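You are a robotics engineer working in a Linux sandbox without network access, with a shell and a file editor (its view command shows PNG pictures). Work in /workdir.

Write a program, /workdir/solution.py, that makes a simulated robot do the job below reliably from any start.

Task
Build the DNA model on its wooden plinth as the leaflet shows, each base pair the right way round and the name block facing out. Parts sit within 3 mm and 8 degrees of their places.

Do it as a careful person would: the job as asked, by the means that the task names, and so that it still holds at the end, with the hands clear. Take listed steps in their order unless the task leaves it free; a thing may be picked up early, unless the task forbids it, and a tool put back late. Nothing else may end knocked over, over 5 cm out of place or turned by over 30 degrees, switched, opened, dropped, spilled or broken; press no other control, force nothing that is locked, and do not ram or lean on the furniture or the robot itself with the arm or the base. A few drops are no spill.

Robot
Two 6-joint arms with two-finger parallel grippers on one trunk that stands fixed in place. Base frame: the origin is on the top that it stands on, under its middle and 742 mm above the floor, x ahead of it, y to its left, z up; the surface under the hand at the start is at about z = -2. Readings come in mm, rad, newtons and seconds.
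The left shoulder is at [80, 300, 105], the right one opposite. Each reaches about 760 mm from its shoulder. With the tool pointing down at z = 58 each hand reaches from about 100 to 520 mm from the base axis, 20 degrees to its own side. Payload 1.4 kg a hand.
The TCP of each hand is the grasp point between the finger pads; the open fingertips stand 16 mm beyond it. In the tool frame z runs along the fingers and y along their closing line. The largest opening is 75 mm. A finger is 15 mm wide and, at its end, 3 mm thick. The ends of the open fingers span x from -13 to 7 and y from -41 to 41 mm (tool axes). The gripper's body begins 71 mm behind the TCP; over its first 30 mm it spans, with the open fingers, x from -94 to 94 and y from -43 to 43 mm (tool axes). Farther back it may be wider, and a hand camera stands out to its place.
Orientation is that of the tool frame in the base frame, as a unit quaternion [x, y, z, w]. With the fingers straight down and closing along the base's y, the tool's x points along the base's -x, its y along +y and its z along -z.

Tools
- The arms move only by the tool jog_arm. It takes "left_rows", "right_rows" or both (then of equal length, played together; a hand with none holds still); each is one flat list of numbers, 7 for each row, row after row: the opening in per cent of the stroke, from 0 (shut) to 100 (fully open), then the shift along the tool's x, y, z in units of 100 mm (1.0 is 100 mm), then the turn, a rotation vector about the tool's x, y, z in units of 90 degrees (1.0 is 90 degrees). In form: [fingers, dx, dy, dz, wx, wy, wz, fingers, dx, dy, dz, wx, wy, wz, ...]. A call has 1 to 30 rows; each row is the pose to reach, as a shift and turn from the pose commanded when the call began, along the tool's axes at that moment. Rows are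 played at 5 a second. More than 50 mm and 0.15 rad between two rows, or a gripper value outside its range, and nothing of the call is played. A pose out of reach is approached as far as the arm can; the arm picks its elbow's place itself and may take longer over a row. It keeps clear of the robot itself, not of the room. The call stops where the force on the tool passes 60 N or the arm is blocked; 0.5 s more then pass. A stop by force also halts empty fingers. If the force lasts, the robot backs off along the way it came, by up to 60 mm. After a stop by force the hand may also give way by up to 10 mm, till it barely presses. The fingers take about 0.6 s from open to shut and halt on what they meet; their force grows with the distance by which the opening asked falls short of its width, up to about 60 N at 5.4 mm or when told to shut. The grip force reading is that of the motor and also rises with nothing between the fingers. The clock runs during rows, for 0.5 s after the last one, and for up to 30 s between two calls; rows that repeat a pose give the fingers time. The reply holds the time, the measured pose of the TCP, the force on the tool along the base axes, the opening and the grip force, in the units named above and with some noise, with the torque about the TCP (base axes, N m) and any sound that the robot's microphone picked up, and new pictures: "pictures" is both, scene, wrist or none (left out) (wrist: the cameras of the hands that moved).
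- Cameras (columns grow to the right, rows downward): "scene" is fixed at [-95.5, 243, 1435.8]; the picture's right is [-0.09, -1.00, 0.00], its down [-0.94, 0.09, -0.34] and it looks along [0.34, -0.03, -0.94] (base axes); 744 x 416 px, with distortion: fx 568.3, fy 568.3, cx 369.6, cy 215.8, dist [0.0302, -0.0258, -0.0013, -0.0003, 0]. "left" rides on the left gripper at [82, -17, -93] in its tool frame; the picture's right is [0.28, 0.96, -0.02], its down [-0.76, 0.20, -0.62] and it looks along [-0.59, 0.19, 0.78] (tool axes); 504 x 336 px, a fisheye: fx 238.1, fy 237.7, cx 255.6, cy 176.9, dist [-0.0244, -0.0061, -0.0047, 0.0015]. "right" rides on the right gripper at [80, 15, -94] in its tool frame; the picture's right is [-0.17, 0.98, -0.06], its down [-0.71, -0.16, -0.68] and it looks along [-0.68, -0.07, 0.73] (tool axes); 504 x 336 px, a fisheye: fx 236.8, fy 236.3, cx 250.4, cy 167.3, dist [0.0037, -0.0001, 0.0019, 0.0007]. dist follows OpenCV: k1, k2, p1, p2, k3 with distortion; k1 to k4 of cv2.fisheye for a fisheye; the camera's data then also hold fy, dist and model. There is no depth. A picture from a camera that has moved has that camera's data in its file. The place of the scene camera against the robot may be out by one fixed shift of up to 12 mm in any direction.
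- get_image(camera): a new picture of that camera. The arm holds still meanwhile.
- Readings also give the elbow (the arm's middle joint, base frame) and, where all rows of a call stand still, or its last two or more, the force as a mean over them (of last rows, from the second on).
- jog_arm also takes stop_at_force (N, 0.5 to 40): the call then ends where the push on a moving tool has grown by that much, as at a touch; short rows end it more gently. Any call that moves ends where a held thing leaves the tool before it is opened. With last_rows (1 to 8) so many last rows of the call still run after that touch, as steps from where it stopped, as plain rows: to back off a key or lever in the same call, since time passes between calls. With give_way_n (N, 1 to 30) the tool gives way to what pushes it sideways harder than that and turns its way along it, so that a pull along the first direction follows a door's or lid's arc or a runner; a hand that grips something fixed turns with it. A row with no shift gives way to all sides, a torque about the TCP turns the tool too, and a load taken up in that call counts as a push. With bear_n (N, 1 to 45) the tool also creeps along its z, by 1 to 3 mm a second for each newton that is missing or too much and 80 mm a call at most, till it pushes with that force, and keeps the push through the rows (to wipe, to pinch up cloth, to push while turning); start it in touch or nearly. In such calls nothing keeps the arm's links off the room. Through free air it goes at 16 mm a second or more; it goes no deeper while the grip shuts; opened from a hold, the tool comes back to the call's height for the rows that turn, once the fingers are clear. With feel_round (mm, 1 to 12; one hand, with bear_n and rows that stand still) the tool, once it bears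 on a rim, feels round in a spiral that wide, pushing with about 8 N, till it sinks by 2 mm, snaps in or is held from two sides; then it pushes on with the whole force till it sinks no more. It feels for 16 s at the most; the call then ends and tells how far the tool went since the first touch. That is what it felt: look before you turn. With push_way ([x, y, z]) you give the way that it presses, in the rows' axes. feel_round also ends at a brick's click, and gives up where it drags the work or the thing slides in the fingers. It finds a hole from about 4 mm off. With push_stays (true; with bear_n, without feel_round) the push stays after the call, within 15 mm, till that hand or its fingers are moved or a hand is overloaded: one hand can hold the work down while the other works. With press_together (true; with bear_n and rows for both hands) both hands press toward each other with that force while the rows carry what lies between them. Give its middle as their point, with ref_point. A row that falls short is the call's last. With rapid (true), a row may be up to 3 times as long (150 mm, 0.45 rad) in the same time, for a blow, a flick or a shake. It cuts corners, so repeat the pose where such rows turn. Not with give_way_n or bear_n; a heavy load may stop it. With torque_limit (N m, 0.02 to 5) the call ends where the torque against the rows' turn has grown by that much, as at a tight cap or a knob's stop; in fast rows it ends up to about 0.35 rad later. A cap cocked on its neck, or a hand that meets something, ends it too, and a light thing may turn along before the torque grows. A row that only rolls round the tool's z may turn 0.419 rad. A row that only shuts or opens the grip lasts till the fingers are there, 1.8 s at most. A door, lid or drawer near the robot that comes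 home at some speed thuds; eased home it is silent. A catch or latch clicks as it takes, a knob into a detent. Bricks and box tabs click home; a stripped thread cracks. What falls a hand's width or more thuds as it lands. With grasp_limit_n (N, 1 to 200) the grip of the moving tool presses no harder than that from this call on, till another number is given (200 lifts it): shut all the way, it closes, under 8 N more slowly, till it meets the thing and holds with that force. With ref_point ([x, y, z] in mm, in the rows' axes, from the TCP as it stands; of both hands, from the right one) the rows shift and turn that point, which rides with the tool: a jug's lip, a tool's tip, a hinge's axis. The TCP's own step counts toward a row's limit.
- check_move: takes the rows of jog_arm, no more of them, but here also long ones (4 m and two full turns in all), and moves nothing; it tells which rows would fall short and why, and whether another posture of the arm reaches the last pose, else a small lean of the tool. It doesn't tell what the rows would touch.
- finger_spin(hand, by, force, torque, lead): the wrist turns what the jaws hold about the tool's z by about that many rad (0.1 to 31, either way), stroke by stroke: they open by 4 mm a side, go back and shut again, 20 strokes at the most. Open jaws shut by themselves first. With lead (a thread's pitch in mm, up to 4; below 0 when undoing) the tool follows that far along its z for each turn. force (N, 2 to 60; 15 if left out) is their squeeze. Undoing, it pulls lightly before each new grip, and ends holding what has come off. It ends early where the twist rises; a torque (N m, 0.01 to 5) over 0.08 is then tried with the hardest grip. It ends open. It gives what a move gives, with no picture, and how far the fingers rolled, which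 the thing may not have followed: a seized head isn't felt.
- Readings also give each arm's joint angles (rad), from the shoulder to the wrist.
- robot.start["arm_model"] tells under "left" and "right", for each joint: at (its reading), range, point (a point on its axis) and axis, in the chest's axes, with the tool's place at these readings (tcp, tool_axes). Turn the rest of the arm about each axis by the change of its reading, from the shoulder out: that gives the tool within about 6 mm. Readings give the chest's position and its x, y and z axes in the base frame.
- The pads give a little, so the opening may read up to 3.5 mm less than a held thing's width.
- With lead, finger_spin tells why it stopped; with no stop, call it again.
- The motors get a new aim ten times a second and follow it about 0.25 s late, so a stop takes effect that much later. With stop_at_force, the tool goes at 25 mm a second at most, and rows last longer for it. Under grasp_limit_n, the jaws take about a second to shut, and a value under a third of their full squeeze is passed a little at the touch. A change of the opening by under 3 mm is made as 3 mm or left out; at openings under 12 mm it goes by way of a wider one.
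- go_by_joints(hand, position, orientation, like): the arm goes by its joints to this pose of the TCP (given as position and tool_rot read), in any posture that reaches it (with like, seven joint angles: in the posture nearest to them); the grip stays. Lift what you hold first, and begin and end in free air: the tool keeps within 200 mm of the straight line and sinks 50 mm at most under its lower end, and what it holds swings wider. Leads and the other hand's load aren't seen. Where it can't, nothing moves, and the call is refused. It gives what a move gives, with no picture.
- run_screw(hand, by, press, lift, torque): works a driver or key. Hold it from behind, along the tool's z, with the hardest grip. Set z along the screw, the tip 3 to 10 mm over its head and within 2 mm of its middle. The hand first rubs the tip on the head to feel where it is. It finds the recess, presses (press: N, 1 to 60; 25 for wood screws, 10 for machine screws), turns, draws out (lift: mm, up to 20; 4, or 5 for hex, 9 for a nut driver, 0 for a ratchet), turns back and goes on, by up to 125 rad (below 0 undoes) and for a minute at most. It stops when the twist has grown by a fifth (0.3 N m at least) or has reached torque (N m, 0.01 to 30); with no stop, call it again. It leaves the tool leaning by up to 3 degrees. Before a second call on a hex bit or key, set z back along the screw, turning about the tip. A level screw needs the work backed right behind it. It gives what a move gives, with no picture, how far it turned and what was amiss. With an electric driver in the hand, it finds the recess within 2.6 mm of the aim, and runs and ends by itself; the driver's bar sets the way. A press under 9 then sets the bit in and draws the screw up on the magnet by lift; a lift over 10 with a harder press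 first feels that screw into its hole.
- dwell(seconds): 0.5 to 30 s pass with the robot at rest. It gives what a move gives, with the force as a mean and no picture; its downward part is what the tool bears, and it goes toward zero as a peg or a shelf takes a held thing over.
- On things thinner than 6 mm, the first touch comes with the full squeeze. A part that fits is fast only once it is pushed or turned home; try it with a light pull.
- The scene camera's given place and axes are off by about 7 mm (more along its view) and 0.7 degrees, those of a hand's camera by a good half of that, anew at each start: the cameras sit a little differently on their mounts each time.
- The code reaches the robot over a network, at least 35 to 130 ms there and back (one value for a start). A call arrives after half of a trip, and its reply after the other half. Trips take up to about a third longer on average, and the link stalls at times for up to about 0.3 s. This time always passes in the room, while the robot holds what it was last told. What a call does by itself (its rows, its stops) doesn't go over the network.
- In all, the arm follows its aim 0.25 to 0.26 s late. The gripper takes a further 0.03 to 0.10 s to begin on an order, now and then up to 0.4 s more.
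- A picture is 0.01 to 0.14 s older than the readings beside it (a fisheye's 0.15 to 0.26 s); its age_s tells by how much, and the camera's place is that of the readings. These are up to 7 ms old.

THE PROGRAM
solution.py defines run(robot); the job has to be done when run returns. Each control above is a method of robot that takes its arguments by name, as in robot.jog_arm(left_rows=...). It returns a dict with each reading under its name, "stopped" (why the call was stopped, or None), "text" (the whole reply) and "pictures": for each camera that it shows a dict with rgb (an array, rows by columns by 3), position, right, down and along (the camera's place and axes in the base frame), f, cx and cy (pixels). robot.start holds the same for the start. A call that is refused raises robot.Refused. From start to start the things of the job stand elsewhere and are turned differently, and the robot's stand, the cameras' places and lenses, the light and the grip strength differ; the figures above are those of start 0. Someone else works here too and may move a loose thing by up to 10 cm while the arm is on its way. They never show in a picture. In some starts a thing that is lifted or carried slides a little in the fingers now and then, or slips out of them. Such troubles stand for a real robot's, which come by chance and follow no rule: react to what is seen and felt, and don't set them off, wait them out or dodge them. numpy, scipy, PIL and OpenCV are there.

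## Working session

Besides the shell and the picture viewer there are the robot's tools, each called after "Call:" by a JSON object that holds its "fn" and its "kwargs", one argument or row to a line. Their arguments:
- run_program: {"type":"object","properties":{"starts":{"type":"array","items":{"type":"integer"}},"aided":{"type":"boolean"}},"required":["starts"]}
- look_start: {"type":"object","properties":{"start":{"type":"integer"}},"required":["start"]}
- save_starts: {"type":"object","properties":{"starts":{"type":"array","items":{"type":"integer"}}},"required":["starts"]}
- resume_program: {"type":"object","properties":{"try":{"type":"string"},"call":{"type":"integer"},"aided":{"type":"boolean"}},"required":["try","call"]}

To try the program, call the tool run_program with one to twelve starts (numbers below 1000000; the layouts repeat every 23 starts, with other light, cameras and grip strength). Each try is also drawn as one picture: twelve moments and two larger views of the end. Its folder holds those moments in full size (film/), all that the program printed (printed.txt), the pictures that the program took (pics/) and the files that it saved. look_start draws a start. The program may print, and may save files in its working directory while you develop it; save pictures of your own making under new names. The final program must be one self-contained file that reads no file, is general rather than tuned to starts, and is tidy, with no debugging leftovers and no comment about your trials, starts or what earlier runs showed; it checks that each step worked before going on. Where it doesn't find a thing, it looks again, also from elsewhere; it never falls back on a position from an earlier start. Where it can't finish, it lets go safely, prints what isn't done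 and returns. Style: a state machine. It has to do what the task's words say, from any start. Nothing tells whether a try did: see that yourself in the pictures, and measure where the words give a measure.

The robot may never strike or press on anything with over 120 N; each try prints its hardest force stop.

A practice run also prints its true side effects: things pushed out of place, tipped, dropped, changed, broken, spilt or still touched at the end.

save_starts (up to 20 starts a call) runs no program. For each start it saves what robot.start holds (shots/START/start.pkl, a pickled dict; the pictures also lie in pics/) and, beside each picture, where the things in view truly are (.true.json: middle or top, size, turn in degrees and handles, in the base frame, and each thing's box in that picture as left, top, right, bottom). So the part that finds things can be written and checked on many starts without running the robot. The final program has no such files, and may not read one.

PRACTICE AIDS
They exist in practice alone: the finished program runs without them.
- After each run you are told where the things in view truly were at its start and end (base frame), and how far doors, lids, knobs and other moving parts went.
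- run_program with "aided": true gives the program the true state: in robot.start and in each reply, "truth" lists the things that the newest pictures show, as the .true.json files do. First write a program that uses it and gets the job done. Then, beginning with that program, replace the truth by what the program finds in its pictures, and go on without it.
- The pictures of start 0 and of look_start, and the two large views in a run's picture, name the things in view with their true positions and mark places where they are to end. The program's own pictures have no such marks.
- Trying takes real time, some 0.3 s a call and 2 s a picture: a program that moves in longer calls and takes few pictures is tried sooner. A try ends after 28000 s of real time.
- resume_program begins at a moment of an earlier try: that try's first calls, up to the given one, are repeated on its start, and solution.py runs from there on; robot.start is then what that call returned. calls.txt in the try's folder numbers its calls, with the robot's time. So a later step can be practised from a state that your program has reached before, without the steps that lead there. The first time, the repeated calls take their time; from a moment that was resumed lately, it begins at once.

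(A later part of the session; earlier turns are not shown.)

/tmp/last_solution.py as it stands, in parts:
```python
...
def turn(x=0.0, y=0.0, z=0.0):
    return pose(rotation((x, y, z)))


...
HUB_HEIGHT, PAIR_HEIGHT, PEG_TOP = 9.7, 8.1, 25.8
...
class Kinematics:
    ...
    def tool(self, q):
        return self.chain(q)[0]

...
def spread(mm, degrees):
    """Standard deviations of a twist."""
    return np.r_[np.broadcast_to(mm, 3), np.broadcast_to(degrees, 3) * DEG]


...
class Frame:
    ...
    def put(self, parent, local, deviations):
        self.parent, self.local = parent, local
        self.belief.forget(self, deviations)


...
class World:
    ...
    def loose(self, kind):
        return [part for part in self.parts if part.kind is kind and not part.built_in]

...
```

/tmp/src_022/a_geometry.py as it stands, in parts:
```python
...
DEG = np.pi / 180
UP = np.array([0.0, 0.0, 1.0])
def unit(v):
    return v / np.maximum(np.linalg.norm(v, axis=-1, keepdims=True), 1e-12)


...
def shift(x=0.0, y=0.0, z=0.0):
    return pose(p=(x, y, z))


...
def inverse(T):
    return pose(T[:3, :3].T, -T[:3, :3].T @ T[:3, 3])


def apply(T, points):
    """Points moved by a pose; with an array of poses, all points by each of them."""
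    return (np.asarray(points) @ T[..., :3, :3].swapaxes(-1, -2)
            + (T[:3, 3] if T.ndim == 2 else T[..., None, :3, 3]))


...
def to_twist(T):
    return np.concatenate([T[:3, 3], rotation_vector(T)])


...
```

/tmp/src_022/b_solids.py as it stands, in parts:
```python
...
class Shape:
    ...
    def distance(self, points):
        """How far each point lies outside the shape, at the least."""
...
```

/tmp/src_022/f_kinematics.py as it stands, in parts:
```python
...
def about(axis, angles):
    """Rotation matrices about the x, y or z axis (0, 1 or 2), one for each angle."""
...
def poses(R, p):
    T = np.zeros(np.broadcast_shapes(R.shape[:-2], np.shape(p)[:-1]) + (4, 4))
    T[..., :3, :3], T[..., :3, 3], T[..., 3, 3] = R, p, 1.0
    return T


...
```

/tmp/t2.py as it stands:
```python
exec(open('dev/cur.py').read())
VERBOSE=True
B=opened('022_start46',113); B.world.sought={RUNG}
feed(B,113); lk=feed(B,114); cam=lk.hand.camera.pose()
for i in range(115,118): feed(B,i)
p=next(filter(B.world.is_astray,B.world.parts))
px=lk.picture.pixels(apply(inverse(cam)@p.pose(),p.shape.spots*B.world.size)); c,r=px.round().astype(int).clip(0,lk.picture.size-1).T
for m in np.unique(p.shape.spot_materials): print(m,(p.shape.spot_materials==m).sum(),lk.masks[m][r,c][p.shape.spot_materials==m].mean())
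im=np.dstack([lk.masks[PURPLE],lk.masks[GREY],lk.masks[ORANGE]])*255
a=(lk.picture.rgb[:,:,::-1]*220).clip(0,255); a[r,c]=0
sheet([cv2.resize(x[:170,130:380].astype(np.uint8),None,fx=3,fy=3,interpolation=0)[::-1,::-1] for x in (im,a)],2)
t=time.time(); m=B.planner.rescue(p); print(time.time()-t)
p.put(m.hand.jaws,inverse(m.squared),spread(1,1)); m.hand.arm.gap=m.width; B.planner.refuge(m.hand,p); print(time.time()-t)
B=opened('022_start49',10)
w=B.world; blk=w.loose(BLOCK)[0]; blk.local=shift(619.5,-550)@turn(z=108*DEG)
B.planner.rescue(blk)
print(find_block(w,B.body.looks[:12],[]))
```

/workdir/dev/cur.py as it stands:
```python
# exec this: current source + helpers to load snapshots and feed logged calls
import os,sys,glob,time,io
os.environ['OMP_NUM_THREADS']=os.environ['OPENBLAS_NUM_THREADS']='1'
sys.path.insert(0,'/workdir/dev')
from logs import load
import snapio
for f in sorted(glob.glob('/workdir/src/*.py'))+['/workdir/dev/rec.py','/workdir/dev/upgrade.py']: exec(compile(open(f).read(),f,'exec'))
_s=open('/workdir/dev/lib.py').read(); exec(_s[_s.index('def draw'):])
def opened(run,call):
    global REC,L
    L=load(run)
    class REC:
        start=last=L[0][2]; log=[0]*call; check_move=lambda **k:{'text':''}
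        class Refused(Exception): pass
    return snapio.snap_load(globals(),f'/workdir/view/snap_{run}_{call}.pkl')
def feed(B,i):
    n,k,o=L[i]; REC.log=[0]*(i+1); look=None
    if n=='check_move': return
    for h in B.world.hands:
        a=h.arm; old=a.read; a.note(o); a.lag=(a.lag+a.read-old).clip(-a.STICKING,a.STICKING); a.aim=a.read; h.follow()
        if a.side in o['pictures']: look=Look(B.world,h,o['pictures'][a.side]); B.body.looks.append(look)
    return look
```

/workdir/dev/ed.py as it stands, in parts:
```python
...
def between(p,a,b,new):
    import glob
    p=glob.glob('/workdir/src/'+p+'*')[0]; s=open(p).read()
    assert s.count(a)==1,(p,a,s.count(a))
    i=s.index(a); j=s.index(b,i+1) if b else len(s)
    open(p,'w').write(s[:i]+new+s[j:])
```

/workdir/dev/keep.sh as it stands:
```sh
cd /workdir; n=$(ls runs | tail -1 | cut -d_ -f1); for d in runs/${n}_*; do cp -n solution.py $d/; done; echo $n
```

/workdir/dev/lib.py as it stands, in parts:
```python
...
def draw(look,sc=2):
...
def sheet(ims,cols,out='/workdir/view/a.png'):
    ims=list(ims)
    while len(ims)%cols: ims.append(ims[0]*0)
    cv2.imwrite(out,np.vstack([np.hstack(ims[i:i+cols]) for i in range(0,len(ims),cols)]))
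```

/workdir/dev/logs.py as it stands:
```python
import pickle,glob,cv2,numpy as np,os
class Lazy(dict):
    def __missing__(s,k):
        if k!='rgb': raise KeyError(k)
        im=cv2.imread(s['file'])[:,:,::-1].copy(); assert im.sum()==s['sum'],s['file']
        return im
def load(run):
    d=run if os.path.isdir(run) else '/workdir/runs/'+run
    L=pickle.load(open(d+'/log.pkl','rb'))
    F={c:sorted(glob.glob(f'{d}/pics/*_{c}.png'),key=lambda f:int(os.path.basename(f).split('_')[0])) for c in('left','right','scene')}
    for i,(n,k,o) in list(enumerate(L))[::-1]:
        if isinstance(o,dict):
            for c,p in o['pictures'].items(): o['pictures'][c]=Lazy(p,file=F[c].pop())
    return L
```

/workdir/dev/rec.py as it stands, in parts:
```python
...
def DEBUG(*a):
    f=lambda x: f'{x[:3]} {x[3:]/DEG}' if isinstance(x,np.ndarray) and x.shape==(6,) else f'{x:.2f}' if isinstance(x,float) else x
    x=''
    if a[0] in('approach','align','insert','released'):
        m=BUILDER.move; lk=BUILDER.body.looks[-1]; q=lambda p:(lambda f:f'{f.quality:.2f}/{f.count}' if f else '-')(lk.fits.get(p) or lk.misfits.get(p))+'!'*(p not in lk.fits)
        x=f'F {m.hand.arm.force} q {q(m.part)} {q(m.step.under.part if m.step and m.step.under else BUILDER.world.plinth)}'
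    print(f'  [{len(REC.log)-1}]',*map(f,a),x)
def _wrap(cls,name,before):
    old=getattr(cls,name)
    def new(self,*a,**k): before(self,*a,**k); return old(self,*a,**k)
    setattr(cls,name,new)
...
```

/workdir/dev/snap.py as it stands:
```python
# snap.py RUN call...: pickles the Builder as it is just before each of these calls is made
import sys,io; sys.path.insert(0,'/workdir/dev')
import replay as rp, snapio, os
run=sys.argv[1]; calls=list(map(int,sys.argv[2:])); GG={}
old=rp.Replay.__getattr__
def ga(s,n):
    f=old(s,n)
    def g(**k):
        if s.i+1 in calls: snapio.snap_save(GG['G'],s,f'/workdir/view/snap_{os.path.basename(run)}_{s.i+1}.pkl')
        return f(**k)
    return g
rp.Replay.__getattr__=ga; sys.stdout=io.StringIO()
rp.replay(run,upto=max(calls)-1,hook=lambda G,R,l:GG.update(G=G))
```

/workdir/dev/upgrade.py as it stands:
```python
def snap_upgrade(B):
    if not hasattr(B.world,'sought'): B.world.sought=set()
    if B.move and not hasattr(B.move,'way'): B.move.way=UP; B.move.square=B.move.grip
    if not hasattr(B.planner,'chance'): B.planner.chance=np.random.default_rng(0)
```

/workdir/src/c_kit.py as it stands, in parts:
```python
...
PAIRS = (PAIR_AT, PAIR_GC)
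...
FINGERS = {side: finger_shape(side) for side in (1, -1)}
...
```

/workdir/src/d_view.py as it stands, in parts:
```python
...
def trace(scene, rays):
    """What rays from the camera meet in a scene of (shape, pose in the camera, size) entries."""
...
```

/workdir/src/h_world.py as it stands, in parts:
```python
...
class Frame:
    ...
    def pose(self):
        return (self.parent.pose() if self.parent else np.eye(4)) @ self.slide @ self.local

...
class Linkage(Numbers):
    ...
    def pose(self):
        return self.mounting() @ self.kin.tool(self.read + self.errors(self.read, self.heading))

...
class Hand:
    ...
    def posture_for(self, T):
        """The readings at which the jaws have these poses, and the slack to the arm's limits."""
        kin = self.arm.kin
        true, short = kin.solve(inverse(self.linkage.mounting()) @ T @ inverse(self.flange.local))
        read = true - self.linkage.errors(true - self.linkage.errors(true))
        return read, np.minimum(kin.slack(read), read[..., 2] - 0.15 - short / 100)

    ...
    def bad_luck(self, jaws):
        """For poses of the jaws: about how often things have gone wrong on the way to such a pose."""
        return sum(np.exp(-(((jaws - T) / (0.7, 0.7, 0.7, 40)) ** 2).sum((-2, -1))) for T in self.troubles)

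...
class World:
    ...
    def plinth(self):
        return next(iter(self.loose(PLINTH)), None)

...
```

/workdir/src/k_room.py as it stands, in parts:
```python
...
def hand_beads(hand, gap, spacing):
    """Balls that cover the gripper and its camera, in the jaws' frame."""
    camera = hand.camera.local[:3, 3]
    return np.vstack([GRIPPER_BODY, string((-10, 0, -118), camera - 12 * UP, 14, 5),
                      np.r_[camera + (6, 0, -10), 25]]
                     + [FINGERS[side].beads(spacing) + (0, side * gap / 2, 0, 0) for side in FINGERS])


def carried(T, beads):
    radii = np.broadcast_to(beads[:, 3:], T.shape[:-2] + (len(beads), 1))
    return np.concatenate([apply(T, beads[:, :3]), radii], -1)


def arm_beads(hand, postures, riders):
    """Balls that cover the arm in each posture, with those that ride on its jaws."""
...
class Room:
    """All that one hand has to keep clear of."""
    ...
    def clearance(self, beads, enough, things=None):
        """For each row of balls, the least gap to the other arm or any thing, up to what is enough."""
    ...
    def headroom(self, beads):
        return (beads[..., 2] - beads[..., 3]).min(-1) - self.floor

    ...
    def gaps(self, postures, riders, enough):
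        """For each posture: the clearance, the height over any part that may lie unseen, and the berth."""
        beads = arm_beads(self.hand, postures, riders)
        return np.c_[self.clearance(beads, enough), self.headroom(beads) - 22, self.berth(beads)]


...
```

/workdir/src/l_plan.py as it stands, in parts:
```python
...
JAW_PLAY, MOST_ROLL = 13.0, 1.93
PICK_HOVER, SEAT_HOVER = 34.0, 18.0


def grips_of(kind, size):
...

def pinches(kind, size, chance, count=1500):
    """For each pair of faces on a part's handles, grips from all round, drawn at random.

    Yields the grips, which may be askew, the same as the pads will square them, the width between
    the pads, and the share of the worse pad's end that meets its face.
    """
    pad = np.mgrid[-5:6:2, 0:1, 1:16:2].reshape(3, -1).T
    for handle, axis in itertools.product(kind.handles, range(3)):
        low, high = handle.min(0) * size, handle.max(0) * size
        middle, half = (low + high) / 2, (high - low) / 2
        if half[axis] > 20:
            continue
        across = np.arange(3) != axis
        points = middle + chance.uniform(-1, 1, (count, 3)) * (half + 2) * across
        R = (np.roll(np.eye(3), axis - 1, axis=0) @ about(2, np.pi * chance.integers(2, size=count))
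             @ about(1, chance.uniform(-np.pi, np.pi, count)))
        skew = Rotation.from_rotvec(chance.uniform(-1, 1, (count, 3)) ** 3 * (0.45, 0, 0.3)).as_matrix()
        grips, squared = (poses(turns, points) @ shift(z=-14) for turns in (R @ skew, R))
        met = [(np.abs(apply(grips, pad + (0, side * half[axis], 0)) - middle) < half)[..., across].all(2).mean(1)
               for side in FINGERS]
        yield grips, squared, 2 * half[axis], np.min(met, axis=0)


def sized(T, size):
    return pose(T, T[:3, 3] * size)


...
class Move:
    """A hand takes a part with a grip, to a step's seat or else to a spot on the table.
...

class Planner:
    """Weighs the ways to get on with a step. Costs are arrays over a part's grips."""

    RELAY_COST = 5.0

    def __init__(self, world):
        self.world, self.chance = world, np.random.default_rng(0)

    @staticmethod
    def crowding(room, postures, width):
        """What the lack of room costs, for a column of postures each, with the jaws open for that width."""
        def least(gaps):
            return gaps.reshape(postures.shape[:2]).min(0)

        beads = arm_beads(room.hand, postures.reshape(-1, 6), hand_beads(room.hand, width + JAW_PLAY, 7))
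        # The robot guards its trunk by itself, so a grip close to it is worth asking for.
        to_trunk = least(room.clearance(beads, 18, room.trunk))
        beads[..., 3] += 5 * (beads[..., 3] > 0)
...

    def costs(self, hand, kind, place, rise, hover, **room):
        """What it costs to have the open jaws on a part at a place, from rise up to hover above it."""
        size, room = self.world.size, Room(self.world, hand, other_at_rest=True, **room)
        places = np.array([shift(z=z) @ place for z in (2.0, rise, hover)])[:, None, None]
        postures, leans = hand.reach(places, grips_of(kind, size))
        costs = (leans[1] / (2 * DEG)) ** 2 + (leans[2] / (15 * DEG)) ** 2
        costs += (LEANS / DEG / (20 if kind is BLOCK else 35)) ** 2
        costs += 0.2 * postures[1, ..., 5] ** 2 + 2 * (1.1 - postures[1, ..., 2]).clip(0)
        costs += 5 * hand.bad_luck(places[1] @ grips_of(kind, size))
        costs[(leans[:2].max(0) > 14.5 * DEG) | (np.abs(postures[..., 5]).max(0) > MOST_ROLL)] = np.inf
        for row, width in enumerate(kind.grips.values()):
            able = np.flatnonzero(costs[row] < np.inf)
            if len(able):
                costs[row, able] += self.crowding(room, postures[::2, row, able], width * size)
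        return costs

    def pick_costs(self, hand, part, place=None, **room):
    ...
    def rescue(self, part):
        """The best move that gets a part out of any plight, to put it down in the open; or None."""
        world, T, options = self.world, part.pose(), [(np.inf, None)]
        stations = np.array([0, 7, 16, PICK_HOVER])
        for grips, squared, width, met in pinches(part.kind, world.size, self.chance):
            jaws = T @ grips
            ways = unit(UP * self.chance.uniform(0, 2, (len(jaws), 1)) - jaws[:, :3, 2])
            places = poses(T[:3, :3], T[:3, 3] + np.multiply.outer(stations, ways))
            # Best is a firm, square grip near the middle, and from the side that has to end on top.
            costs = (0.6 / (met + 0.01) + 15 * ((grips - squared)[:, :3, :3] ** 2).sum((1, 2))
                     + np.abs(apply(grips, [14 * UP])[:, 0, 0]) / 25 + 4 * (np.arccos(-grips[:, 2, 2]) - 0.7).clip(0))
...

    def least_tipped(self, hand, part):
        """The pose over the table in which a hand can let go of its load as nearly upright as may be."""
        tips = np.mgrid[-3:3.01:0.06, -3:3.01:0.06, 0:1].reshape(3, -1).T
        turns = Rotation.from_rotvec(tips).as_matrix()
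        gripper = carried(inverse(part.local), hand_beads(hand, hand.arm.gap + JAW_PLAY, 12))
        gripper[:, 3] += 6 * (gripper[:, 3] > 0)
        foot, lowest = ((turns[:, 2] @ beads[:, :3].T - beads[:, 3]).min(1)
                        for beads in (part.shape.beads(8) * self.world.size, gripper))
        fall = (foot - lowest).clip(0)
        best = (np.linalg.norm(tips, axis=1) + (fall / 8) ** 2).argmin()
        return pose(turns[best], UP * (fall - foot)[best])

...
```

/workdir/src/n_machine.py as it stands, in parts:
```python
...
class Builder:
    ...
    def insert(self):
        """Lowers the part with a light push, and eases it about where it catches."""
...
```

View /workdir/view/a.png

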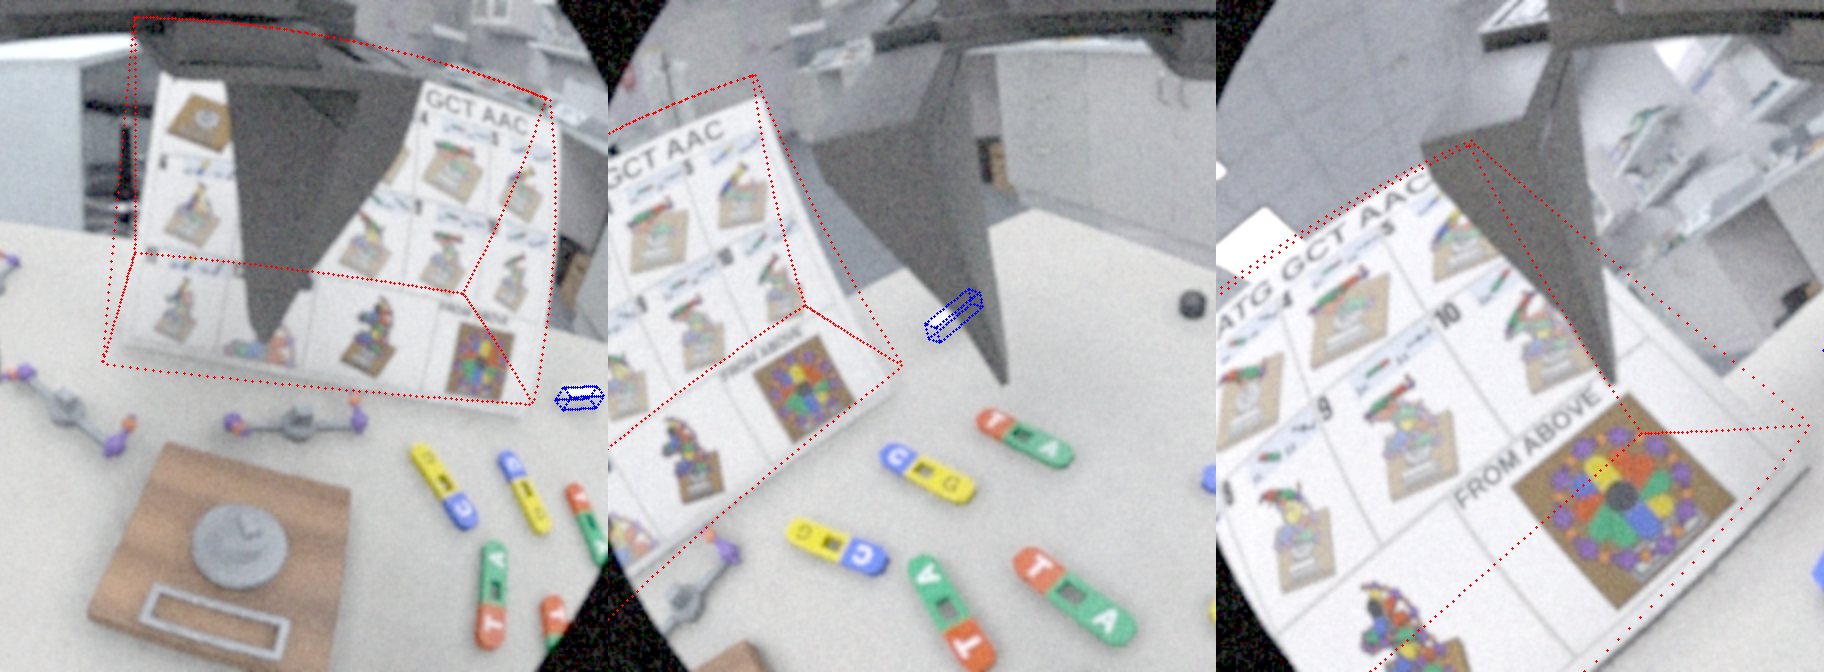

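```bash
cd /workdir && cat > /tmp/e.py <<'E'
import sys; sys.path.insert(0,'dev'); from ed import *
between('l_plan','def pinches(kind','def sized(','')
between('l_plan','''    @staticmethod
    def crowding''','    def costs','')
sub('l_plan','''                costs[row, able] += self.crowding(room, postures[::2, row, able], width * size)
        return costs
''','''                costs[row, able] += crowding(room, postures[::2, row, able], width * size)
        return np.where(costs < BLOCKED, costs, np.inf)
''')
sub('l_plan','''PICK_HOVER, SEAT_HOVER = 34.0, 18.0
''','''PICK_HOVER, SEAT_HOVER = 34.0, 18.0
BLOCKED = 1000.0
''')
sub('l_plan','''class Planner:''','''def penalty(*lacks):
    """Nothing where nothing is lacking; else BLOCKED, and more the more is lacking."""
    lack = sum(np.clip(each, 0, None) for each in lacks)
    return (lack > 0) * BLOCKED + 5 * lack


def crowding(room, postures, width):
    """What the lack of room costs for each column of postures, with the jaws open for that width."""
    def least(gaps):
        return gaps.reshape(postures.shape[:2]).min(0)

    beads = arm_beads(room.hand, postures.reshape(-1, 6), hand_beads(room.hand, width + JAW_PLAY, 7))
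    # The robot guards its trunk by itself, so a grip close to it is worth asking for.
    to_trunk = least(room.clearance(beads, 18, room.trunk))
    beads[..., 3] += 5 * (beads[..., 3] > 0)
    gap = least(room.clearance(beads, 7, room.things))
    return (7 - gap) / 3 + (18 - to_trunk) / 6 + penalty(1.5 - gap, -12 - to_trunk, 1 - least(room.headroom(beads)))


class Pinch:
    """Seeks a grip across one axis of a part's handle: from any side and, if need be, askew.

    A trial is a row of numbers from -1 to 1: the place on the handle (3), the skew (3), the turn
    about the closing line, which way round the jaws are, and how steeply the hand comes.
    """

    PAD = np.mgrid[-5:6:2, 0:1, 1:16:2].reshape(3, -1).T

    def __init__(self, world, hand, part, handle, axis):
        self.hand, self.part, self.size, self.axis = hand, part, world.size, axis
        self.middle, self.half = handle.mean(0) * world.size, np.ptp(handle, axis=0) * world.size / 2
        self.width, self.across = 2 * self.half[axis], np.arange(3) != axis
        self.room, self.room_for_part = (Room(world, hand, ignore, other_at_rest=True) for ignore in (None, part))

    def unfold(self, trials):
        """The trials' grips, the same as the pads will square them, and the ways that the hand comes from."""
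        points = self.middle + trials[:, :3] * (self.half + 2) * self.across
        skew = Rotation.from_rotvec(trials[:, 3:6] * np.abs(trials[:, 3:6]) * (0.45, 0, 0.3)).as_matrix()
        R = (np.roll(np.eye(3), self.axis - 1, axis=0) @ about(1, 3.5 * trials[:, 6])
             @ about(2, np.pi * (trials[:, 7] > 0)))
        grips, squared = (poses(turns, points) @ shift(z=-14) for turns in (R @ skew, R))
        return grips, squared, unit(UP * (1 + trials[:, 8:]) - (self.part.pose() @ grips)[:, :3, 2])

    def weigh(self, trials):
        """Best is a firm, square grip near the part's middle, from the side that has to end on top."""
        hand, shape, T = self.hand, self.part.shape, self.part.pose()
        grips, squared, ways = self.unfold(trials)
        places = poses(T[:3, :3], T[:3, 3] + np.multiply.outer((0, 7, 16, PICK_HOVER), ways))
        postures, slack = hand.posture_for(places @ grips)
        pads = np.array([apply(grips, self.PAD + (0, side * self.width / 2, 0)) for side in FINGERS])
        met = (np.abs(pads - self.middle) < self.half)[..., self.across].all(3).mean(2).min(0)
        costs = penalty(100 * (0.06 - slack.min(0)), 100 * (np.abs(postures[..., 5]).max(0) - MOST_ROLL),
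                        50 * (0.12 - met), 50 * ((T @ grips)[:, 2, 2] + 0.2))
        some = np.argsort(costs, kind="stable")[:100]
        costs += (0.8 / (met + 0.01) + 15 * ((grips - squared)[:, :3, :3] ** 2).sum((1, 2))
                  + np.abs(pads[..., 0].mean((0, 2))) / 25 + 4 * (np.arccos(-grips[:, 2, 2]) - 0.6).clip(0)
                  + 0.2 * postures[0, :, 5] ** 2 + 5 * hand.bad_luck(T @ grips) + 2 + 2 * (T @ grips)[:, 2, 2])
        shut = apply(squared[some], hand_beads(hand, self.width + 2, 4)[:, :3]) / self.size
        fouling = 0.5 - shape.distance(shut.reshape(-1, 3)).reshape(len(some), -1).min(1)
        catching = [-self.room_for_part.clearance(carried(lifted, shape.beads(8) * self.size), 1)
                    for lifted in places[1:, some]]
        return trials[some], costs[some] + penalty(fouling, *catching) + 2 * crowding(self.room, postures[:, some], self.width)

    def find(self, chance):
        """The cost and the move of the best grip found."""
        trials, costs = self.weigh(chance.uniform(-1, 1, (3000, 9)))
        for stir in (0.3, 0.3, 0.2, 0.1):
            best = trials[np.argsort(costs)[:8]]
            near = np.tile(best, (50, 1)) + chance.normal(0, stir, (400, 9)) * (1, 1, 1, 1, 1, 1, 0.2, 0, 1)
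            trials, costs = self.weigh(np.vstack([best, near.clip(-1, 1)]))
        grip, squared, way = (each[costs.argmin()] for each in self.unfold(trials))
        move = Move(self.hand, self.part, grip, self.width)
        move.squared, move.way = squared, way
        DEBUG("pinch", self.hand.arm.side, self.width, costs.min(), np.arccos(-np.r_[grip[2, 2], (self.part.pose() @ grip)[2, 2]]) / DEG, to_twist(inverse(squared) @ grip)[3:] / DEG) if VERBOSE else 0
        return costs.min(), move


class Planner:''')
between('l_plan','''        world, T, options = self.world, part.pose()''','''    def least_tipped''','''        pinches = [Pinch(self.world, hand, part, handle, axis) for hand in self.world.hands
                   for handle in part.kind.handles for axis in range(3) if np.ptp(handle[:, axis]) < 40]
        cost, move = min((pinch.find(self.chance) for pinch in pinches), key=lambda option: option[0])
        DEBUG("rescue cost", cost)
        return move if cost < BLOCKED else None

''')
E
python /tmp/e.py; python /tmp/t2.py | grep -v tumbled
```

```text
  [114] ADD rung [301. 317.  14.] 86.35 
3 67 0.7164179104477612
4 44 0.7045454545454546
5 9 0.7777777777777778
  [117] pinch left 15.73 12.36 [109.39  24.08] [ 0.38  0.   -0.05] 
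  [117] pinch left 9.83 2050.52 [69.21 62.32] [ 20.54   0.   -17.19] 
  [117] pinch left 14.06 3050.30 [89.96 19.4 ] [-0.04 -0.   16.21] 
  [117] pinch left 7.67 22.30 [145.24  65.48] [-25.47   0.     6.81] 
  [117] pinch left 5.60 7.40 [89.69 10.84] [-0.31 -0.    1.97] 
  [117] pinch right 15.73 2231.90 [54.36 39.77] [25.78 -0.   -8.61] 
  [117] pinch right 9.83 2220.34 [39.63 58.08] [-25.78  -0.    16.49] 
  [117] pinch right 14.06 3071.67 [64.38 34.22] [25.78 -0.   10.63] 
  [117] pinch right 7.67 2239.68 [25.82 61.2 ] [-25.69  -0.     4.79] 
  [117] pinch right 5.60 22.10 [64.36 48.03] [-25.78   0.    -9.86] 
  [117] rescue cost 7.40 
9.506125688552856
  [117] refuge [380. 360.] 25.03 8.80 
10.152275323867798
  [9] pinch left 15.41 4873.06 [78.76 78.76] [-6.57  0.   17.19] 
  [9] pinch left 18.20 4373.73 [73.7 73.7] [16.3  0.  -0.2] 
  [9] pinch right 15.41 5.06 [30.15 30.15] [-11.88   0.    -0.05] 
  [9] pinch right 18.20 2106.52 [64.22 64.22] [25.78  0.   -0.04] 
  [9] rescue cost 5.06 
  [9] block guess [ 24. 194.] 0.00 
  [9] block guess [ 619.5 -548.5] 0.02 
  [9] block guess [ 156. -829.] 0.00 
None
```

```bash
cd /workdir
cat > dev/mk.sh <<'E'
cd /workdir; cat src/*.py dev/rec.py $@ > solution.py; python -c "import ast;ast.parse(open('solution.py').read())"; cp solution.py /tmp/last_solution.py
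E
cat > dev/flip.py <<'E'
# harness: believes one pair of each kind to lie face down, so that the rescue truly turns it over; stops after base pair 3
def _flip(s):
    if s.steps[0].part and not hasattr(s,'flipped'):
        s.flipped=1
        for k in PAIRS:
            p=min(s.world.loose(k),key=lambda p:min(abs(np.linalg.norm(p.pose()[:2,3]-h.arm.kin.base[:2])-380) for h in s.world.hands))
            p.put(p.parent,p.local@shift(z=PAIR_HEIGHT*s.world.size)@turn(x=np.pi),spread(1,1))
    if s.steps[6].part: s.moves=999
_wrap(Builder,'choose',_flip)
E
cat > dev/drop.py <<'E'
# harness: opens the fingers at a random row of some carries
import sys
_play=play; DROPS=[]
def play(robot,scripts,look=False):
    rng=globals().setdefault('RNG',np.random.default_rng(int(np.asarray(robot.start['pictures']['left']['rgb']).sum())))
    f=sys._getframe(); names=[]
    while f: names.append(f.f_code.co_name); f=f.f_back
    (arm,script),*_=scripts.items()
    if 'carry' in names and BUILDER.move.step and len(script)>7 and rng.random()<PDROP:
        k=min(int((len(script)-1)*rng.random()**.45),len(script)-2); g=arm.gap+10
        print('  HARNESS DROP',len(REC.log),BUILDER.move.part.kind.name,k,len(script),arm.kin.tool(script[k][0])[:3,3].round())
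        script=script[:k]+[(p,g) for p,_ in script[k:k+2]]; script+=[(script[-1][0],g)]*3+[(script[-1][0],0)]*3
        r={**_play(robot,{arm:script},False),'stopped':'harness drop'}; return r
    return _play(robot,scripts,look)
PDROP=0.22
E
sh dev/mk.sh dev/flip.py
```

```text
(no output)
```

Call:
{"fn": "run_program", "kwargs": {
  "starts": [49,69],
  "aided": true
}}

```text
start 49: the program ran to its end; ended at 316 s after 150 calls; force stops 0; side effects: none; picture: runs/023_start49/film.png
truly, at the start (base frame, mm): model plinth middle [358.0, -193.0, 17.0], turned -90.0 degrees; name block middle [619.0, -547.0, 1.0], turned 108.0 degrees; backbone rung middle [156.0, -76.0, 4.0], turned 74.0 degrees; green and red base pair middle [238.0, -350.0, -4.0], turned -165.0 degrees; backbone rung middle [424.0, 299.0, 4.0], turned -150.0 degrees; green and red base pair middle [449.0, -500.0, -4.0], turned -166.0 degrees; backbone rung middle [217.0, 68.0, 4.0], turned 180.0 degrees; yellow and blue base pair middle [295.0, -580.0, -4.0], turned -153.0 degrees; backbone rung middle [158.0, 192.0, 4.0], turned 62.0 degrees; yellow and blue base pair middle [460.0, -342.0, -4.0], turned 34.0 degrees; backbone rung middle [485.0, -216.0, 4.0], turned -70.0 degrees; yellow and blue base pair middle [472.0, -427.0, -4.0], turned -159.0 degrees; backbone rung middle [435.0, -44.0, 4.0], turned 67.0 degrees; green and red base pair middle [253.0, -401.0, -4.0], turned -3.0 degrees; backbone rung middle [563.0, 111.0, 4.0], turned 7.0 degrees; green and red base pair middle [373.0, -381.0, -4.0], turned -7.0 degrees
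truly, at the end (base frame, mm): model plinth middle [358.0, -193.0, 17.0], turned -90.0 degrees; name block middle [307.0, -193.0, 21.0], turned -90.0 degrees; backbone rung middle [358.0, -192.0, 84.0], turned -38.0 degrees; green and red base pair middle [358.0, -192.0, 49.0], turned -110.0 degrees; backbone rung middle [424.0, 299.0, 4.0], turned -150.0 degrees; green and red base pair middle [386.0, -643.0, -4.0], turned -116.0 degrees; backbone rung middle [217.0, 68.0, 4.0], turned 180.0 degrees; yellow and blue base pair middle [310.0, -562.0, -4.0], turned 69.0 degrees; backbone rung middle [158.0, 192.0, 4.0], turned 62.0 degrees; yellow and blue base pair middle [358.0, -192.0, 86.0], turned -38.0 degrees; backbone rung middle [358.0, -193.0, 48.0], turned -110.0 degrees; yellow and blue base pair middle [472.0, -427.0, -4.0], turned -159.0 degrees; backbone rung middle [358.0, -192.0, 66.0], turned 106.0 degrees; green and red base pair middle [253.0, -401.0, -4.0], turned -3.0 degrees; backbone rung middle [563.0, 111.0, 4.0], turned 7.0 degrees; green and red base pair middle [358.0, -193.0, 67.0], turned 106.0 degrees
10 moves 0 setbacks; Not done: rung 4 is not in; base pair 4 is not in; rung 5 is not in; b

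start 69: the program ran to its end; ended at 441 s after 203 calls; force stops 0; side effects: none; picture: runs/023_start69/film.png
truly, at the start (base frame, mm): model plinth middle [342.0, 211.0, 24.0], turned -99.0 degrees; name block middle [467.0, -135.0, 8.0], turned -24.0 degrees; backbone rung middle [166.0, 218.0, 11.0], turned -75.0 degrees; green and red base pair middle [170.0, -49.0, 2.0], turned 29.0 degrees; backbone rung middle [352.0, 415.0, 11.0], turned 11.0 degrees; green and red base pair middle [417.0, 96.0, 2.0], turned -2.0 degrees; backbone rung middle [277.0, 540.0, 11.0], turned 3.0 degrees; yellow and blue base pair middle [228.0, 83.0, 2.0], turned -29.0 degrees; backbone rung middle [173.0, 642.0, 11.0], turned -102.0 degrees; yellow and blue base pair middle [441.0, 5.0, 2.0], turned -162.0 degrees; backbone rung middle [489.0, 265.0, 11.0], turned 77.0 degrees; yellow and blue base pair middle [365.0, -98.0, 2.0], turned -179.0 degrees; backbone rung middle [488.0, 456.0, 11.0], turned 22.0 degrees; backbone rung middle [426.0, 663.0, 11.0], turned 69.0 degrees; green and red base pair middle [425.0, -50.0, 2.0], turned 2.0 degrees; backbone rung middle [626.0, 491.0, 11.0], turned -88.0 degrees
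truly, at the end (base frame, mm): model plinth middle [342.0, 211.0, 24.0], turned -100.0 degrees; name block middle [290.0, 219.0, 29.0], turned -100.0 degrees; backbone rung middle [342.0, 211.0, 56.0], turned -119.0 degrees; green and red base pair middle [123.0, 20.0, 2.0], turned -6.0 degrees; backbone rung middle [342.0, 210.0, 75.0], turned -83.0 degrees; green and red base pair middle [342.0, 210.0, 57.0], turned -119.0 degrees; backbone rung middle [342.0, 210.0, 93.0], turned -47.0 degrees; yellow and blue base pair middle [341.0, 210.0, 94.0], turned -47.0 degrees; backbone rung middle [173.0, 642.0, 11.0], turned -102.0 degrees; yellow and blue base pair middle [441.0, 5.0, 2.0], turned -162.0 degrees; backbone rung middle [545.0, 339.0, 11.0], turned 84.0 degrees; yellow and blue base pair middle [468.0, -173.0, 9.0], turned 4.0 degrees; backbone rung middle [488.0, 456.0, 11.0], turned 22.0 degrees; green and red base pair middle [342.0, 211.0, 76.0], turned 97.0 degrees; backbone rung middle [426.0, 663.0, 11.0], turned 69.0 degrees; green and red base pair middle [425.0, -50.0, 2.0], turned 2.0 degrees
11 moves 2 setbacks; Not done: rung 4 is not in; base pair 4 is not in; rung 5 is not in; b
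```

```bash
cd /workdir && sh dev/keep.sh; cat > dev/tr.sh <<'E'
for r in $@; do echo "== $r"; grep -v "approach \|align \|insert \|released \|direct cost\|block guess\|lettering\|route \|thumb\|final \|slid " runs/$r/trace.txt | cut -c1-${W:-120}; done
E
sh dev/tr.sh 023_start49 023_start69
```

```text
023
== 023_start49
  [7] SEARCH ['name block'] 
  [11] SEARCH ['name block'] 
  [13] SEARCH ['name block'] 
  [17] ADD name block [ 618. -547.   -7.] 0.00 
  [19] rescue cost 4.71 
[19] t=46 MOVE right name block [ 616. -546.   -6.] -> RESCUE tilt 0 w 15.4 lean -28
  [25] refuge [ 360. -520.] 0.00 0.00 
[30] t=70 MOVE right name block [ 360. -520.   -6.] -> name block w 15.4 lean 0
  [42] rescue cost 12.05 
[42] t=95 MOVE right A-T pair [ 447. -500.    1.] -> RESCUE tilt 180 w 20.8 lean 24
  [47] refuge [ 380. -600.] 96.26 44.67 
  [51] LOSE A-T pair [ 381. -599.   41.] 12 
  [52] LOSE rung [ 292. -703.   -7.] 9 
  [52] ADD rung [ 292. -712.   -7.] 0.10 
  [52] ADD A-T pair [ 383. -644.   -7.] 0.02 
  [52] rescue cost 11.60 
[52] t=120 MOVE right G-C pair [ 292. -580.    1.] -> RESCUE tilt 180 w 20.8 lean -30
  [57] refuge [ 300. -540.] 88.72 29.63 
  [59] LOSE G-C pair [ 225. -497.   -7.] 13 
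  [59] ADD G-C pair [ 230. -495.   -7.] 0.18 
  [61] LOSE G-C pair [ 299. -539.   19.] 14 
  [62] SEARCH ['G-C pair'] 
  [64] ADD G-C pair [ 307. -562.   -7.] 0.04 
[64] t=151 MOVE right rung [ 484. -214.   -7.] -> rung 1 w 15.4 lean -10
[79] t=179 MOVE right A-T pair [ 235. -347.   -7.] -> base pair 1 w 20.9 lean 5
[93] t=204 MOVE right rung [435. -41.  -7.] -> rung 2 w 15.5 lean -10
[107] t=230 MOVE right A-T pair [ 371. -380.   -7.] -> base pair 2 w 20.9 lean 0
  [109] LOSE G-C pair [ 229. -496.   -7.] 12 
  [109] ADD G-C pair [ 225. -493.   -7.] 0.02 
[120] t=258 MOVE right rung [156. -73.  -7.] -> rung 3 w 9.7 lean 0
[135] t=288 MOVE right G-C pair [ 459. -341.   -7.] -> base pair 3 w 20.9 lean 0
Not done: rung 4 is not in; base pair 4 is not in; rung 5 is not in; base pair 5 is not in; rung 6 is not in; base pair 
== 023_start69
[9] t=24 MOVE left name block [ 469. -136.   -2.] -> name block w 15.6 lean -30
Setback: name block does not go home
  [60] refuge [420. 340.] 0.00 0.00 
  [62] LOSE rung [489. 264.  -2.] 6 
  [65] SEARCH ['rung'] 
  [67] ADD rung [543. 338.  -2.] 0.03 
[67] t=146 MOVE left name block [419. 341.  -2.] -> name block w 15.6 lean 5
  [80] rescue cost 11.66 
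[80] t=170 MOVE right G-C pair [ 366. -100.    6.] -> RESCUE tilt 180 w 21.1 lean 31
  [87] refuge [ 440. -180.] 89.38 42.68 
  [91] LOSE G-C pair [ 439. -180.   45.] 52 
  [92] SEARCH ['G-C pair'] 
  [94] SEARCH ['G-C pair'] 
  [96] SEARCH ['G-C pair'] 
  [100] rescue cost 12.27 
[100] t=217 MOVE right A-T pair [171. -51.   6.] -> RESCUE tilt 179 w 21.1 lean -25
  [104] ADD G-C pair [ 448. -176.   39.] 77.62 
  [107] refuge [120.   0.] 96.87 27.86 
  [111] LOSE A-T pair [118.  -2.  25.] 49 
  [112] SEARCH ['A-T pair'] 
  [114] ADD A-T pair [124.  17.  -1.] 0.03 
  [114] rescue cost 2.67 
[114] t=249 MOVE right G-C pair [ 448. -176.   40.] -> RESCUE tilt 79 w 21.1 lean 37
  [117] LOSE G-C pair [ 459. -172.   39.] 4 
Setback: the G-C pair is not where it was
  [119] ADD G-C pair [ 469. -171.    9.] 89.93 
  [121] rescue cost 1036.47 
[121] t=266 MOVE left rung [166. 215.  -2.] -> rung 1 w 15.6 lean 0
  [135] rescue cost 1035.57 
[135] t=296 MOVE left A-T pair [418.  96.  -1.] -> base pair 1 w 21.1 lean -5
  [148] rescue cost 1036.43 
[148] t=324 MOVE left rung [350. 413.  -1.] -> rung 2 w 9.8 lean 0
  [160] rescue cost 1036.78 
[160] t=352 MOVE left A-T pair [215.  27.  -2.] -> base pair 2 w 21.1 lean -5
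  [174] rescue cost 1037.47 
[174] t=381 MOVE left rung [274. 537.  -2.] -> rung 3 w 9.8 lean 0
  [186] rescue cost 1037.63 
[186] t=408 MOVE left G-C pair [228.  82.  -2.] -> base pair 3 w 21.1 lean 0
Not done: rung 4 is not in; base pair 4 is not in; rung 5 is not in; base pair 5 is not in; rung 6 is not in; base pair 
```

```bash
cd /workdir && sed -n '/^\[9\]/,/Setback/p' runs/023_start69/trace.txt | cut -c1-140 | head -32; cat dev/show.py | head -20; ls runs/023_start69/pics/*.png | sed -n '14,26p' | xargs -n1 basename | tr '\n' ' '
```

```text
[9] t=24 MOVE left name block [ 469. -136.   -2.] -> name block w 15.6 lean -30
  [13] approach [ 2.57 -0.34 35.41] F [-2.7  2.  -0.5] q 0.81/85 -!
  [14] approach [ 0.59 -1.43 -0.91] F [ 3.9 -5.1  0.6] q 0.69/126 -!
  [18] slid name block 0.43 0.77 [-0.8  -0.16  3.71] [-0.64  3.9   0.14] 
  [19] align [-1.55  0.52  8.55] [ 0.21  0.59 -0.04] F [ 0.4  0.3 -0.5] q 0.86/85 0.70/562
  [20] align [-0.46  0.56  7.79] [ 0.22  0.06 -0.04] F [-0.7 -0.3 -0.1] q 0.85/87 0.68/553
  [21] slid name block 0.56 0.80 [-1.99  0.1   0.04] [ 0.42 -1.25  0.61] 
  [21] align [-2.43 -0.64  6.  ] [ 0.77 -1.03  0.92] F [ 0.1 -1.   0. ] q 0.80/65 0.68/516
  [22] slid name block 0.60 0.88 [ 1.87 -0.03  0.09] [ 0.11  1.03 -0.41] 
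  [22] align [ 0.97 -0.66  8.  ] [-0.01  0.76 -0.34] F [-0.2  0.8 -1.6] q 0.88/57 0.70/550
  [24] insert -3.00 [0.88 0.18 2.62] [0.05 0.65 0.19] F [-0.4  1.4  5.6] q 0.71/52 0.67/532
  [26] slid name block 0.66 0.75 [-0.19  0.05 -0.04] [0.07 0.06 0.05] 
  [26] insert -3.00 [0.77 0.5  2.42] [0.25 0.11 0.43] F [-0.3  1.3  4.4] q 0.75/45 0.67/529
  [28] insert -3.00 [1.   0.47 2.2 ] [0.07 0.18 0.27] F [-2.6  1.3  3.7] q 0.66/43 0.67/531
  [30] slid name block 0.79 0.87 [-0.34 -0.1   1.09] [ 0.21 -1.45 -0.16] 
  [30] align [-0.06 -1.17  9.42] [ 0.31 -1.67 -0.45] F [ 0.7 -0.1 -0.1] q 0.87/64 0.67/545
  [31] align [-0.11 -0.17  7.49] [ 0.21 -0.34 -0.29] F [ 0.5 -0.6  0.1] q 0.76/57 0.68/550
  [33] insert -3.00 [0.62 0.58 3.04] [-0.09  0.59  0.16] F [-0.4  2.   5.2] q 0.82/55 0.67/531
  [35] insert -3.00 [0.72 0.67 2.49] [-0.04  0.67  0.44] F [-0.2  1.1  4.1] q 0.81/58 0.66/540
  [36] slid name block 0.68 0.83 [-0.22  0.03 -0.23] [0.03 0.49 0.01] 
  [37] slid name block 0.71 0.83 [-0.29  0.06 -0.05] [0.19 0.11 0.1 ] 
  [37] insert -3.00 [-0.31  0.51  2.16] [0.43 0.43 0.77] F [-1.3  0.9  4.2] q 0.83/38 0.67/532
  [39] align [-0.56 -0.87  8.  ] [-0.1  -0.66 -0.05] F [ 0.3  1.1 -1. ] q 0.78/90 0.67/535
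  [40] align [-0.19 -0.91  7.89] [-0.17  0.17 -0.04] F [0.1 1.  0.1] q 0.73/73 0.68/549
  [41] align [ 0.43 -0.74  6.75] [-0.1  -0.05 -0.11] F [-0.2 -0.1  0.3] q 0.76/84 0.67/538
  [42] align [ 0.13 -0.12  6.94] [-0.06 -0.28  0.08] F [-1.  -0.5  0.7] q 0.73/72 0.68/540
  [44] insert -3.00 [ 0.08 -0.32  3.15] [ 0.04  0.07 -0.11] F [1.1 1.2 3. ] q 0.66/59 0.68/544
  [46] insert -3.00 [-0.22  0.34  3.12] [ 0.07 -0.21  0.4 ] F [-0.8  0.5  5.6] q 0.77/56 0.66/532
  [48] insert -3.00 [-0.45  0.01  3.01] [-0.17  0.09  0.44] F [-0.3  1.6  6. ] q 0.78/54 0.65/538
  [50] align [-0.43 -0.73  8.78] [-0.08  0.11  0.1 ] F [ 0.2 -0.7  0.1] q 0.53/90 0.69/546
  [51] align [-0.56 -0.05  8.13] [0.01 0.15 0.11] F [-0.5  1.1  0.6] q 0.74/71 0.68/552
  [52] align [-0.12  0.04  6.95] [-0.09  0.05  0.06] F [-0.2  0.3  0.4] q 0.73/72 0.68/545
import sys,cv2,numpy as np
# usage: show.py out scale cols files...   (hand pictures are turned upright)
out,sc,cols=sys.argv[1],float(sys.argv[2]),int(sys.argv[3])
ims=[]
for f in sys.argv[4:]:
    crop=None
    if '@' in f: f,c=f.split('@'); crop=list(map(int,c.split(',')))
    im=cv2.imread(f)
    if 'left' in f or 'right' in f: im=im[::-1,::-1]
    if crop: im=im[crop[1]:crop[1]+crop[3],crop[0]:crop[0]+crop[2]]
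    im=cv2.resize(im,None,fx=sc,fy=sc,interpolation=cv2.INTER_CUBIC if sc>1 else cv2.INTER_AREA)
    cv2.putText(im,f.split('/')[-1][:-4],(3,14),0,.5,(0,255,255),1)
    ims.append(im)
h=max(i.shape[0] for i in ims);w=max(i.shape[1] for i in ims)
ims=[cv2.copyMakeBorder(i,0,h-i.shape[0],0,w-i.shape[1],0) for i in ims]
while len(ims)%cols: ims.append(ims[0]*0)
cv2.imwrite(out,np.vstack([np.hstack(ims[i:i+cols]) for i in range(0,len(ims),cols)]))
012_right.png 017_left.png 019_left.png 024_left.png 025_left.png 027_left.png 028_left.png 029_left.png 032_left.png 033_left.png 034_left.png 036_left.png 037_left.png 
```

```bash
cd /workdir && cat dev/judge.py | head -30; python dev/snap.py runs/023_start69 10 18 24 92 115 122 2>&1 | tail -3; cat > /tmp/t1.py <<'E'
exec(open('dev/cur.py').read())
B=opened('023_start69',18); ims=[draw(B.body.looks[-1],2)]
for i in range(18,34):
    lk=feed(B,i)
    if lk:
        T={t['name']:t for t in L[i][2]['truth']}; p=B.move.part; w=B.world
        print(i,'true',T['name block']['foot_top_z'],T['name block']['tilt'],T['model plinth']['foot_top_z'],'est',p.pose()[2,3].round(1),w.plinth.pose()[2,3].round(1),round(w.size,3))
        if i in(18,22,24): ims.append(draw(lk,2))
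sheet([i[100:,150:850] for i in ims],2)
E
python /tmp/t1.py | grep -v slid
```

```text
# judge.py RUN[:call]...: true offsets of the built parts (aided logs)
import pickle,sys,numpy as np
for a in sys.argv[1:]:
    run,*c=a.split(':'); L=pickle.load(open(f'/workdir/runs/{run}/log.pkl','rb'))[:int(c[0]) if c else None]
    T=[x[2]['truth'] for x in L if isinstance(x[2],dict) and x[2].get('truth')]
    P=[x for t in T for x in t if x['name']=='model plinth'][-1]; s=P['size'][0]/140; got={}
    y=np.radians(P['yaw']); R=np.array([[np.cos(y),np.sin(y)],[-np.sin(y),np.cos(y)]])
    for t in T[-6:]:
        for x in t:
            d=R@np.subtract(x['centre'],P['centre'])[:2]; z=(x['foot_top_z'][0]-P['foot_top_z'][0])/s
            if z<10 or np.hypot(*d)>70: continue
            w=lambda a,p:round((a+p/2)%p-p/2)
            if 'block' in x['name']: got[-1]=f"blk({d[0]:.0f},{d[1]+53*s:.0f},{w(x['yaw']-P['yaw'],360)})"; continue
            pair='pair' in x['name']; k=round((z-46.1-9.7*pair)/18.85)
            if not 0<=k<9: continue
            b='ATGGCTAAC'[k]; e=w(x['yaw']-P['yaw']+20-36*k-180*(b in 'TC'),360 if pair else 180)
            got[2*k+pair]=f"{'rp'[pair]}{k+1}({d[0]:.0f},{d[1]:.0f},{e}{',T%d'%x['tilt'] if x['tilt'] else ''})"+'WRONG'*(pair and ('green' in x['name'])!=(b in 'AT'))
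    print(run,' '.join(got[k] for k in sorted(got)).replace('-0,','0,'))
18 true [48.0, 68.0] 0 [-2.0, 50.0] est 46.8 -1.8 0.976
19 true [25.0, 50.0] 4 [-2.0, 50.0] est 27.0 -1.9 0.977
20 true [24.0, 50.0] 5 [-2.0, 50.0] est 26.1 -2.0 0.977
21 true [23.0, 48.0] 5 [-2.0, 50.0] est 24.3 -1.9 0.977
22 true [25.0, 50.0] 4 [-2.0, 50.0] est 26.5 -2.0 0.977
24 true [20.0, 45.0] 5 [-2.0, 50.0] est 20.8 -2.0 0.977
25 true [20.0, 46.0] 5 [-2.0, 50.0] est 20.7 -2.1 0.977
26 true [19.0, 46.0] 6 [-2.0, 50.0] est 20.7 -2.1 0.977
27 true [19.0, 46.0] 6 [-2.0, 50.0] est 20.6 -2.1 0.977
28 true [19.0, 46.0] 6 [-2.0, 50.0] est 20.6 -2.2 0.977
29 true [30.0, 58.0] 6 [-2.0, 50.0] est 32.1 -2.2 0.977
30 true [25.0, 52.0] 6 [-2.0, 50.0] est 27.1 -2.2 0.977
31 true [24.0, 49.0] 4 [-2.0, 50.0] est 25.1 -2.2 0.977
33 true [20.0, 45.0] 4 [-2.0, 50.0] est 20.8 -2.2 0.976
```

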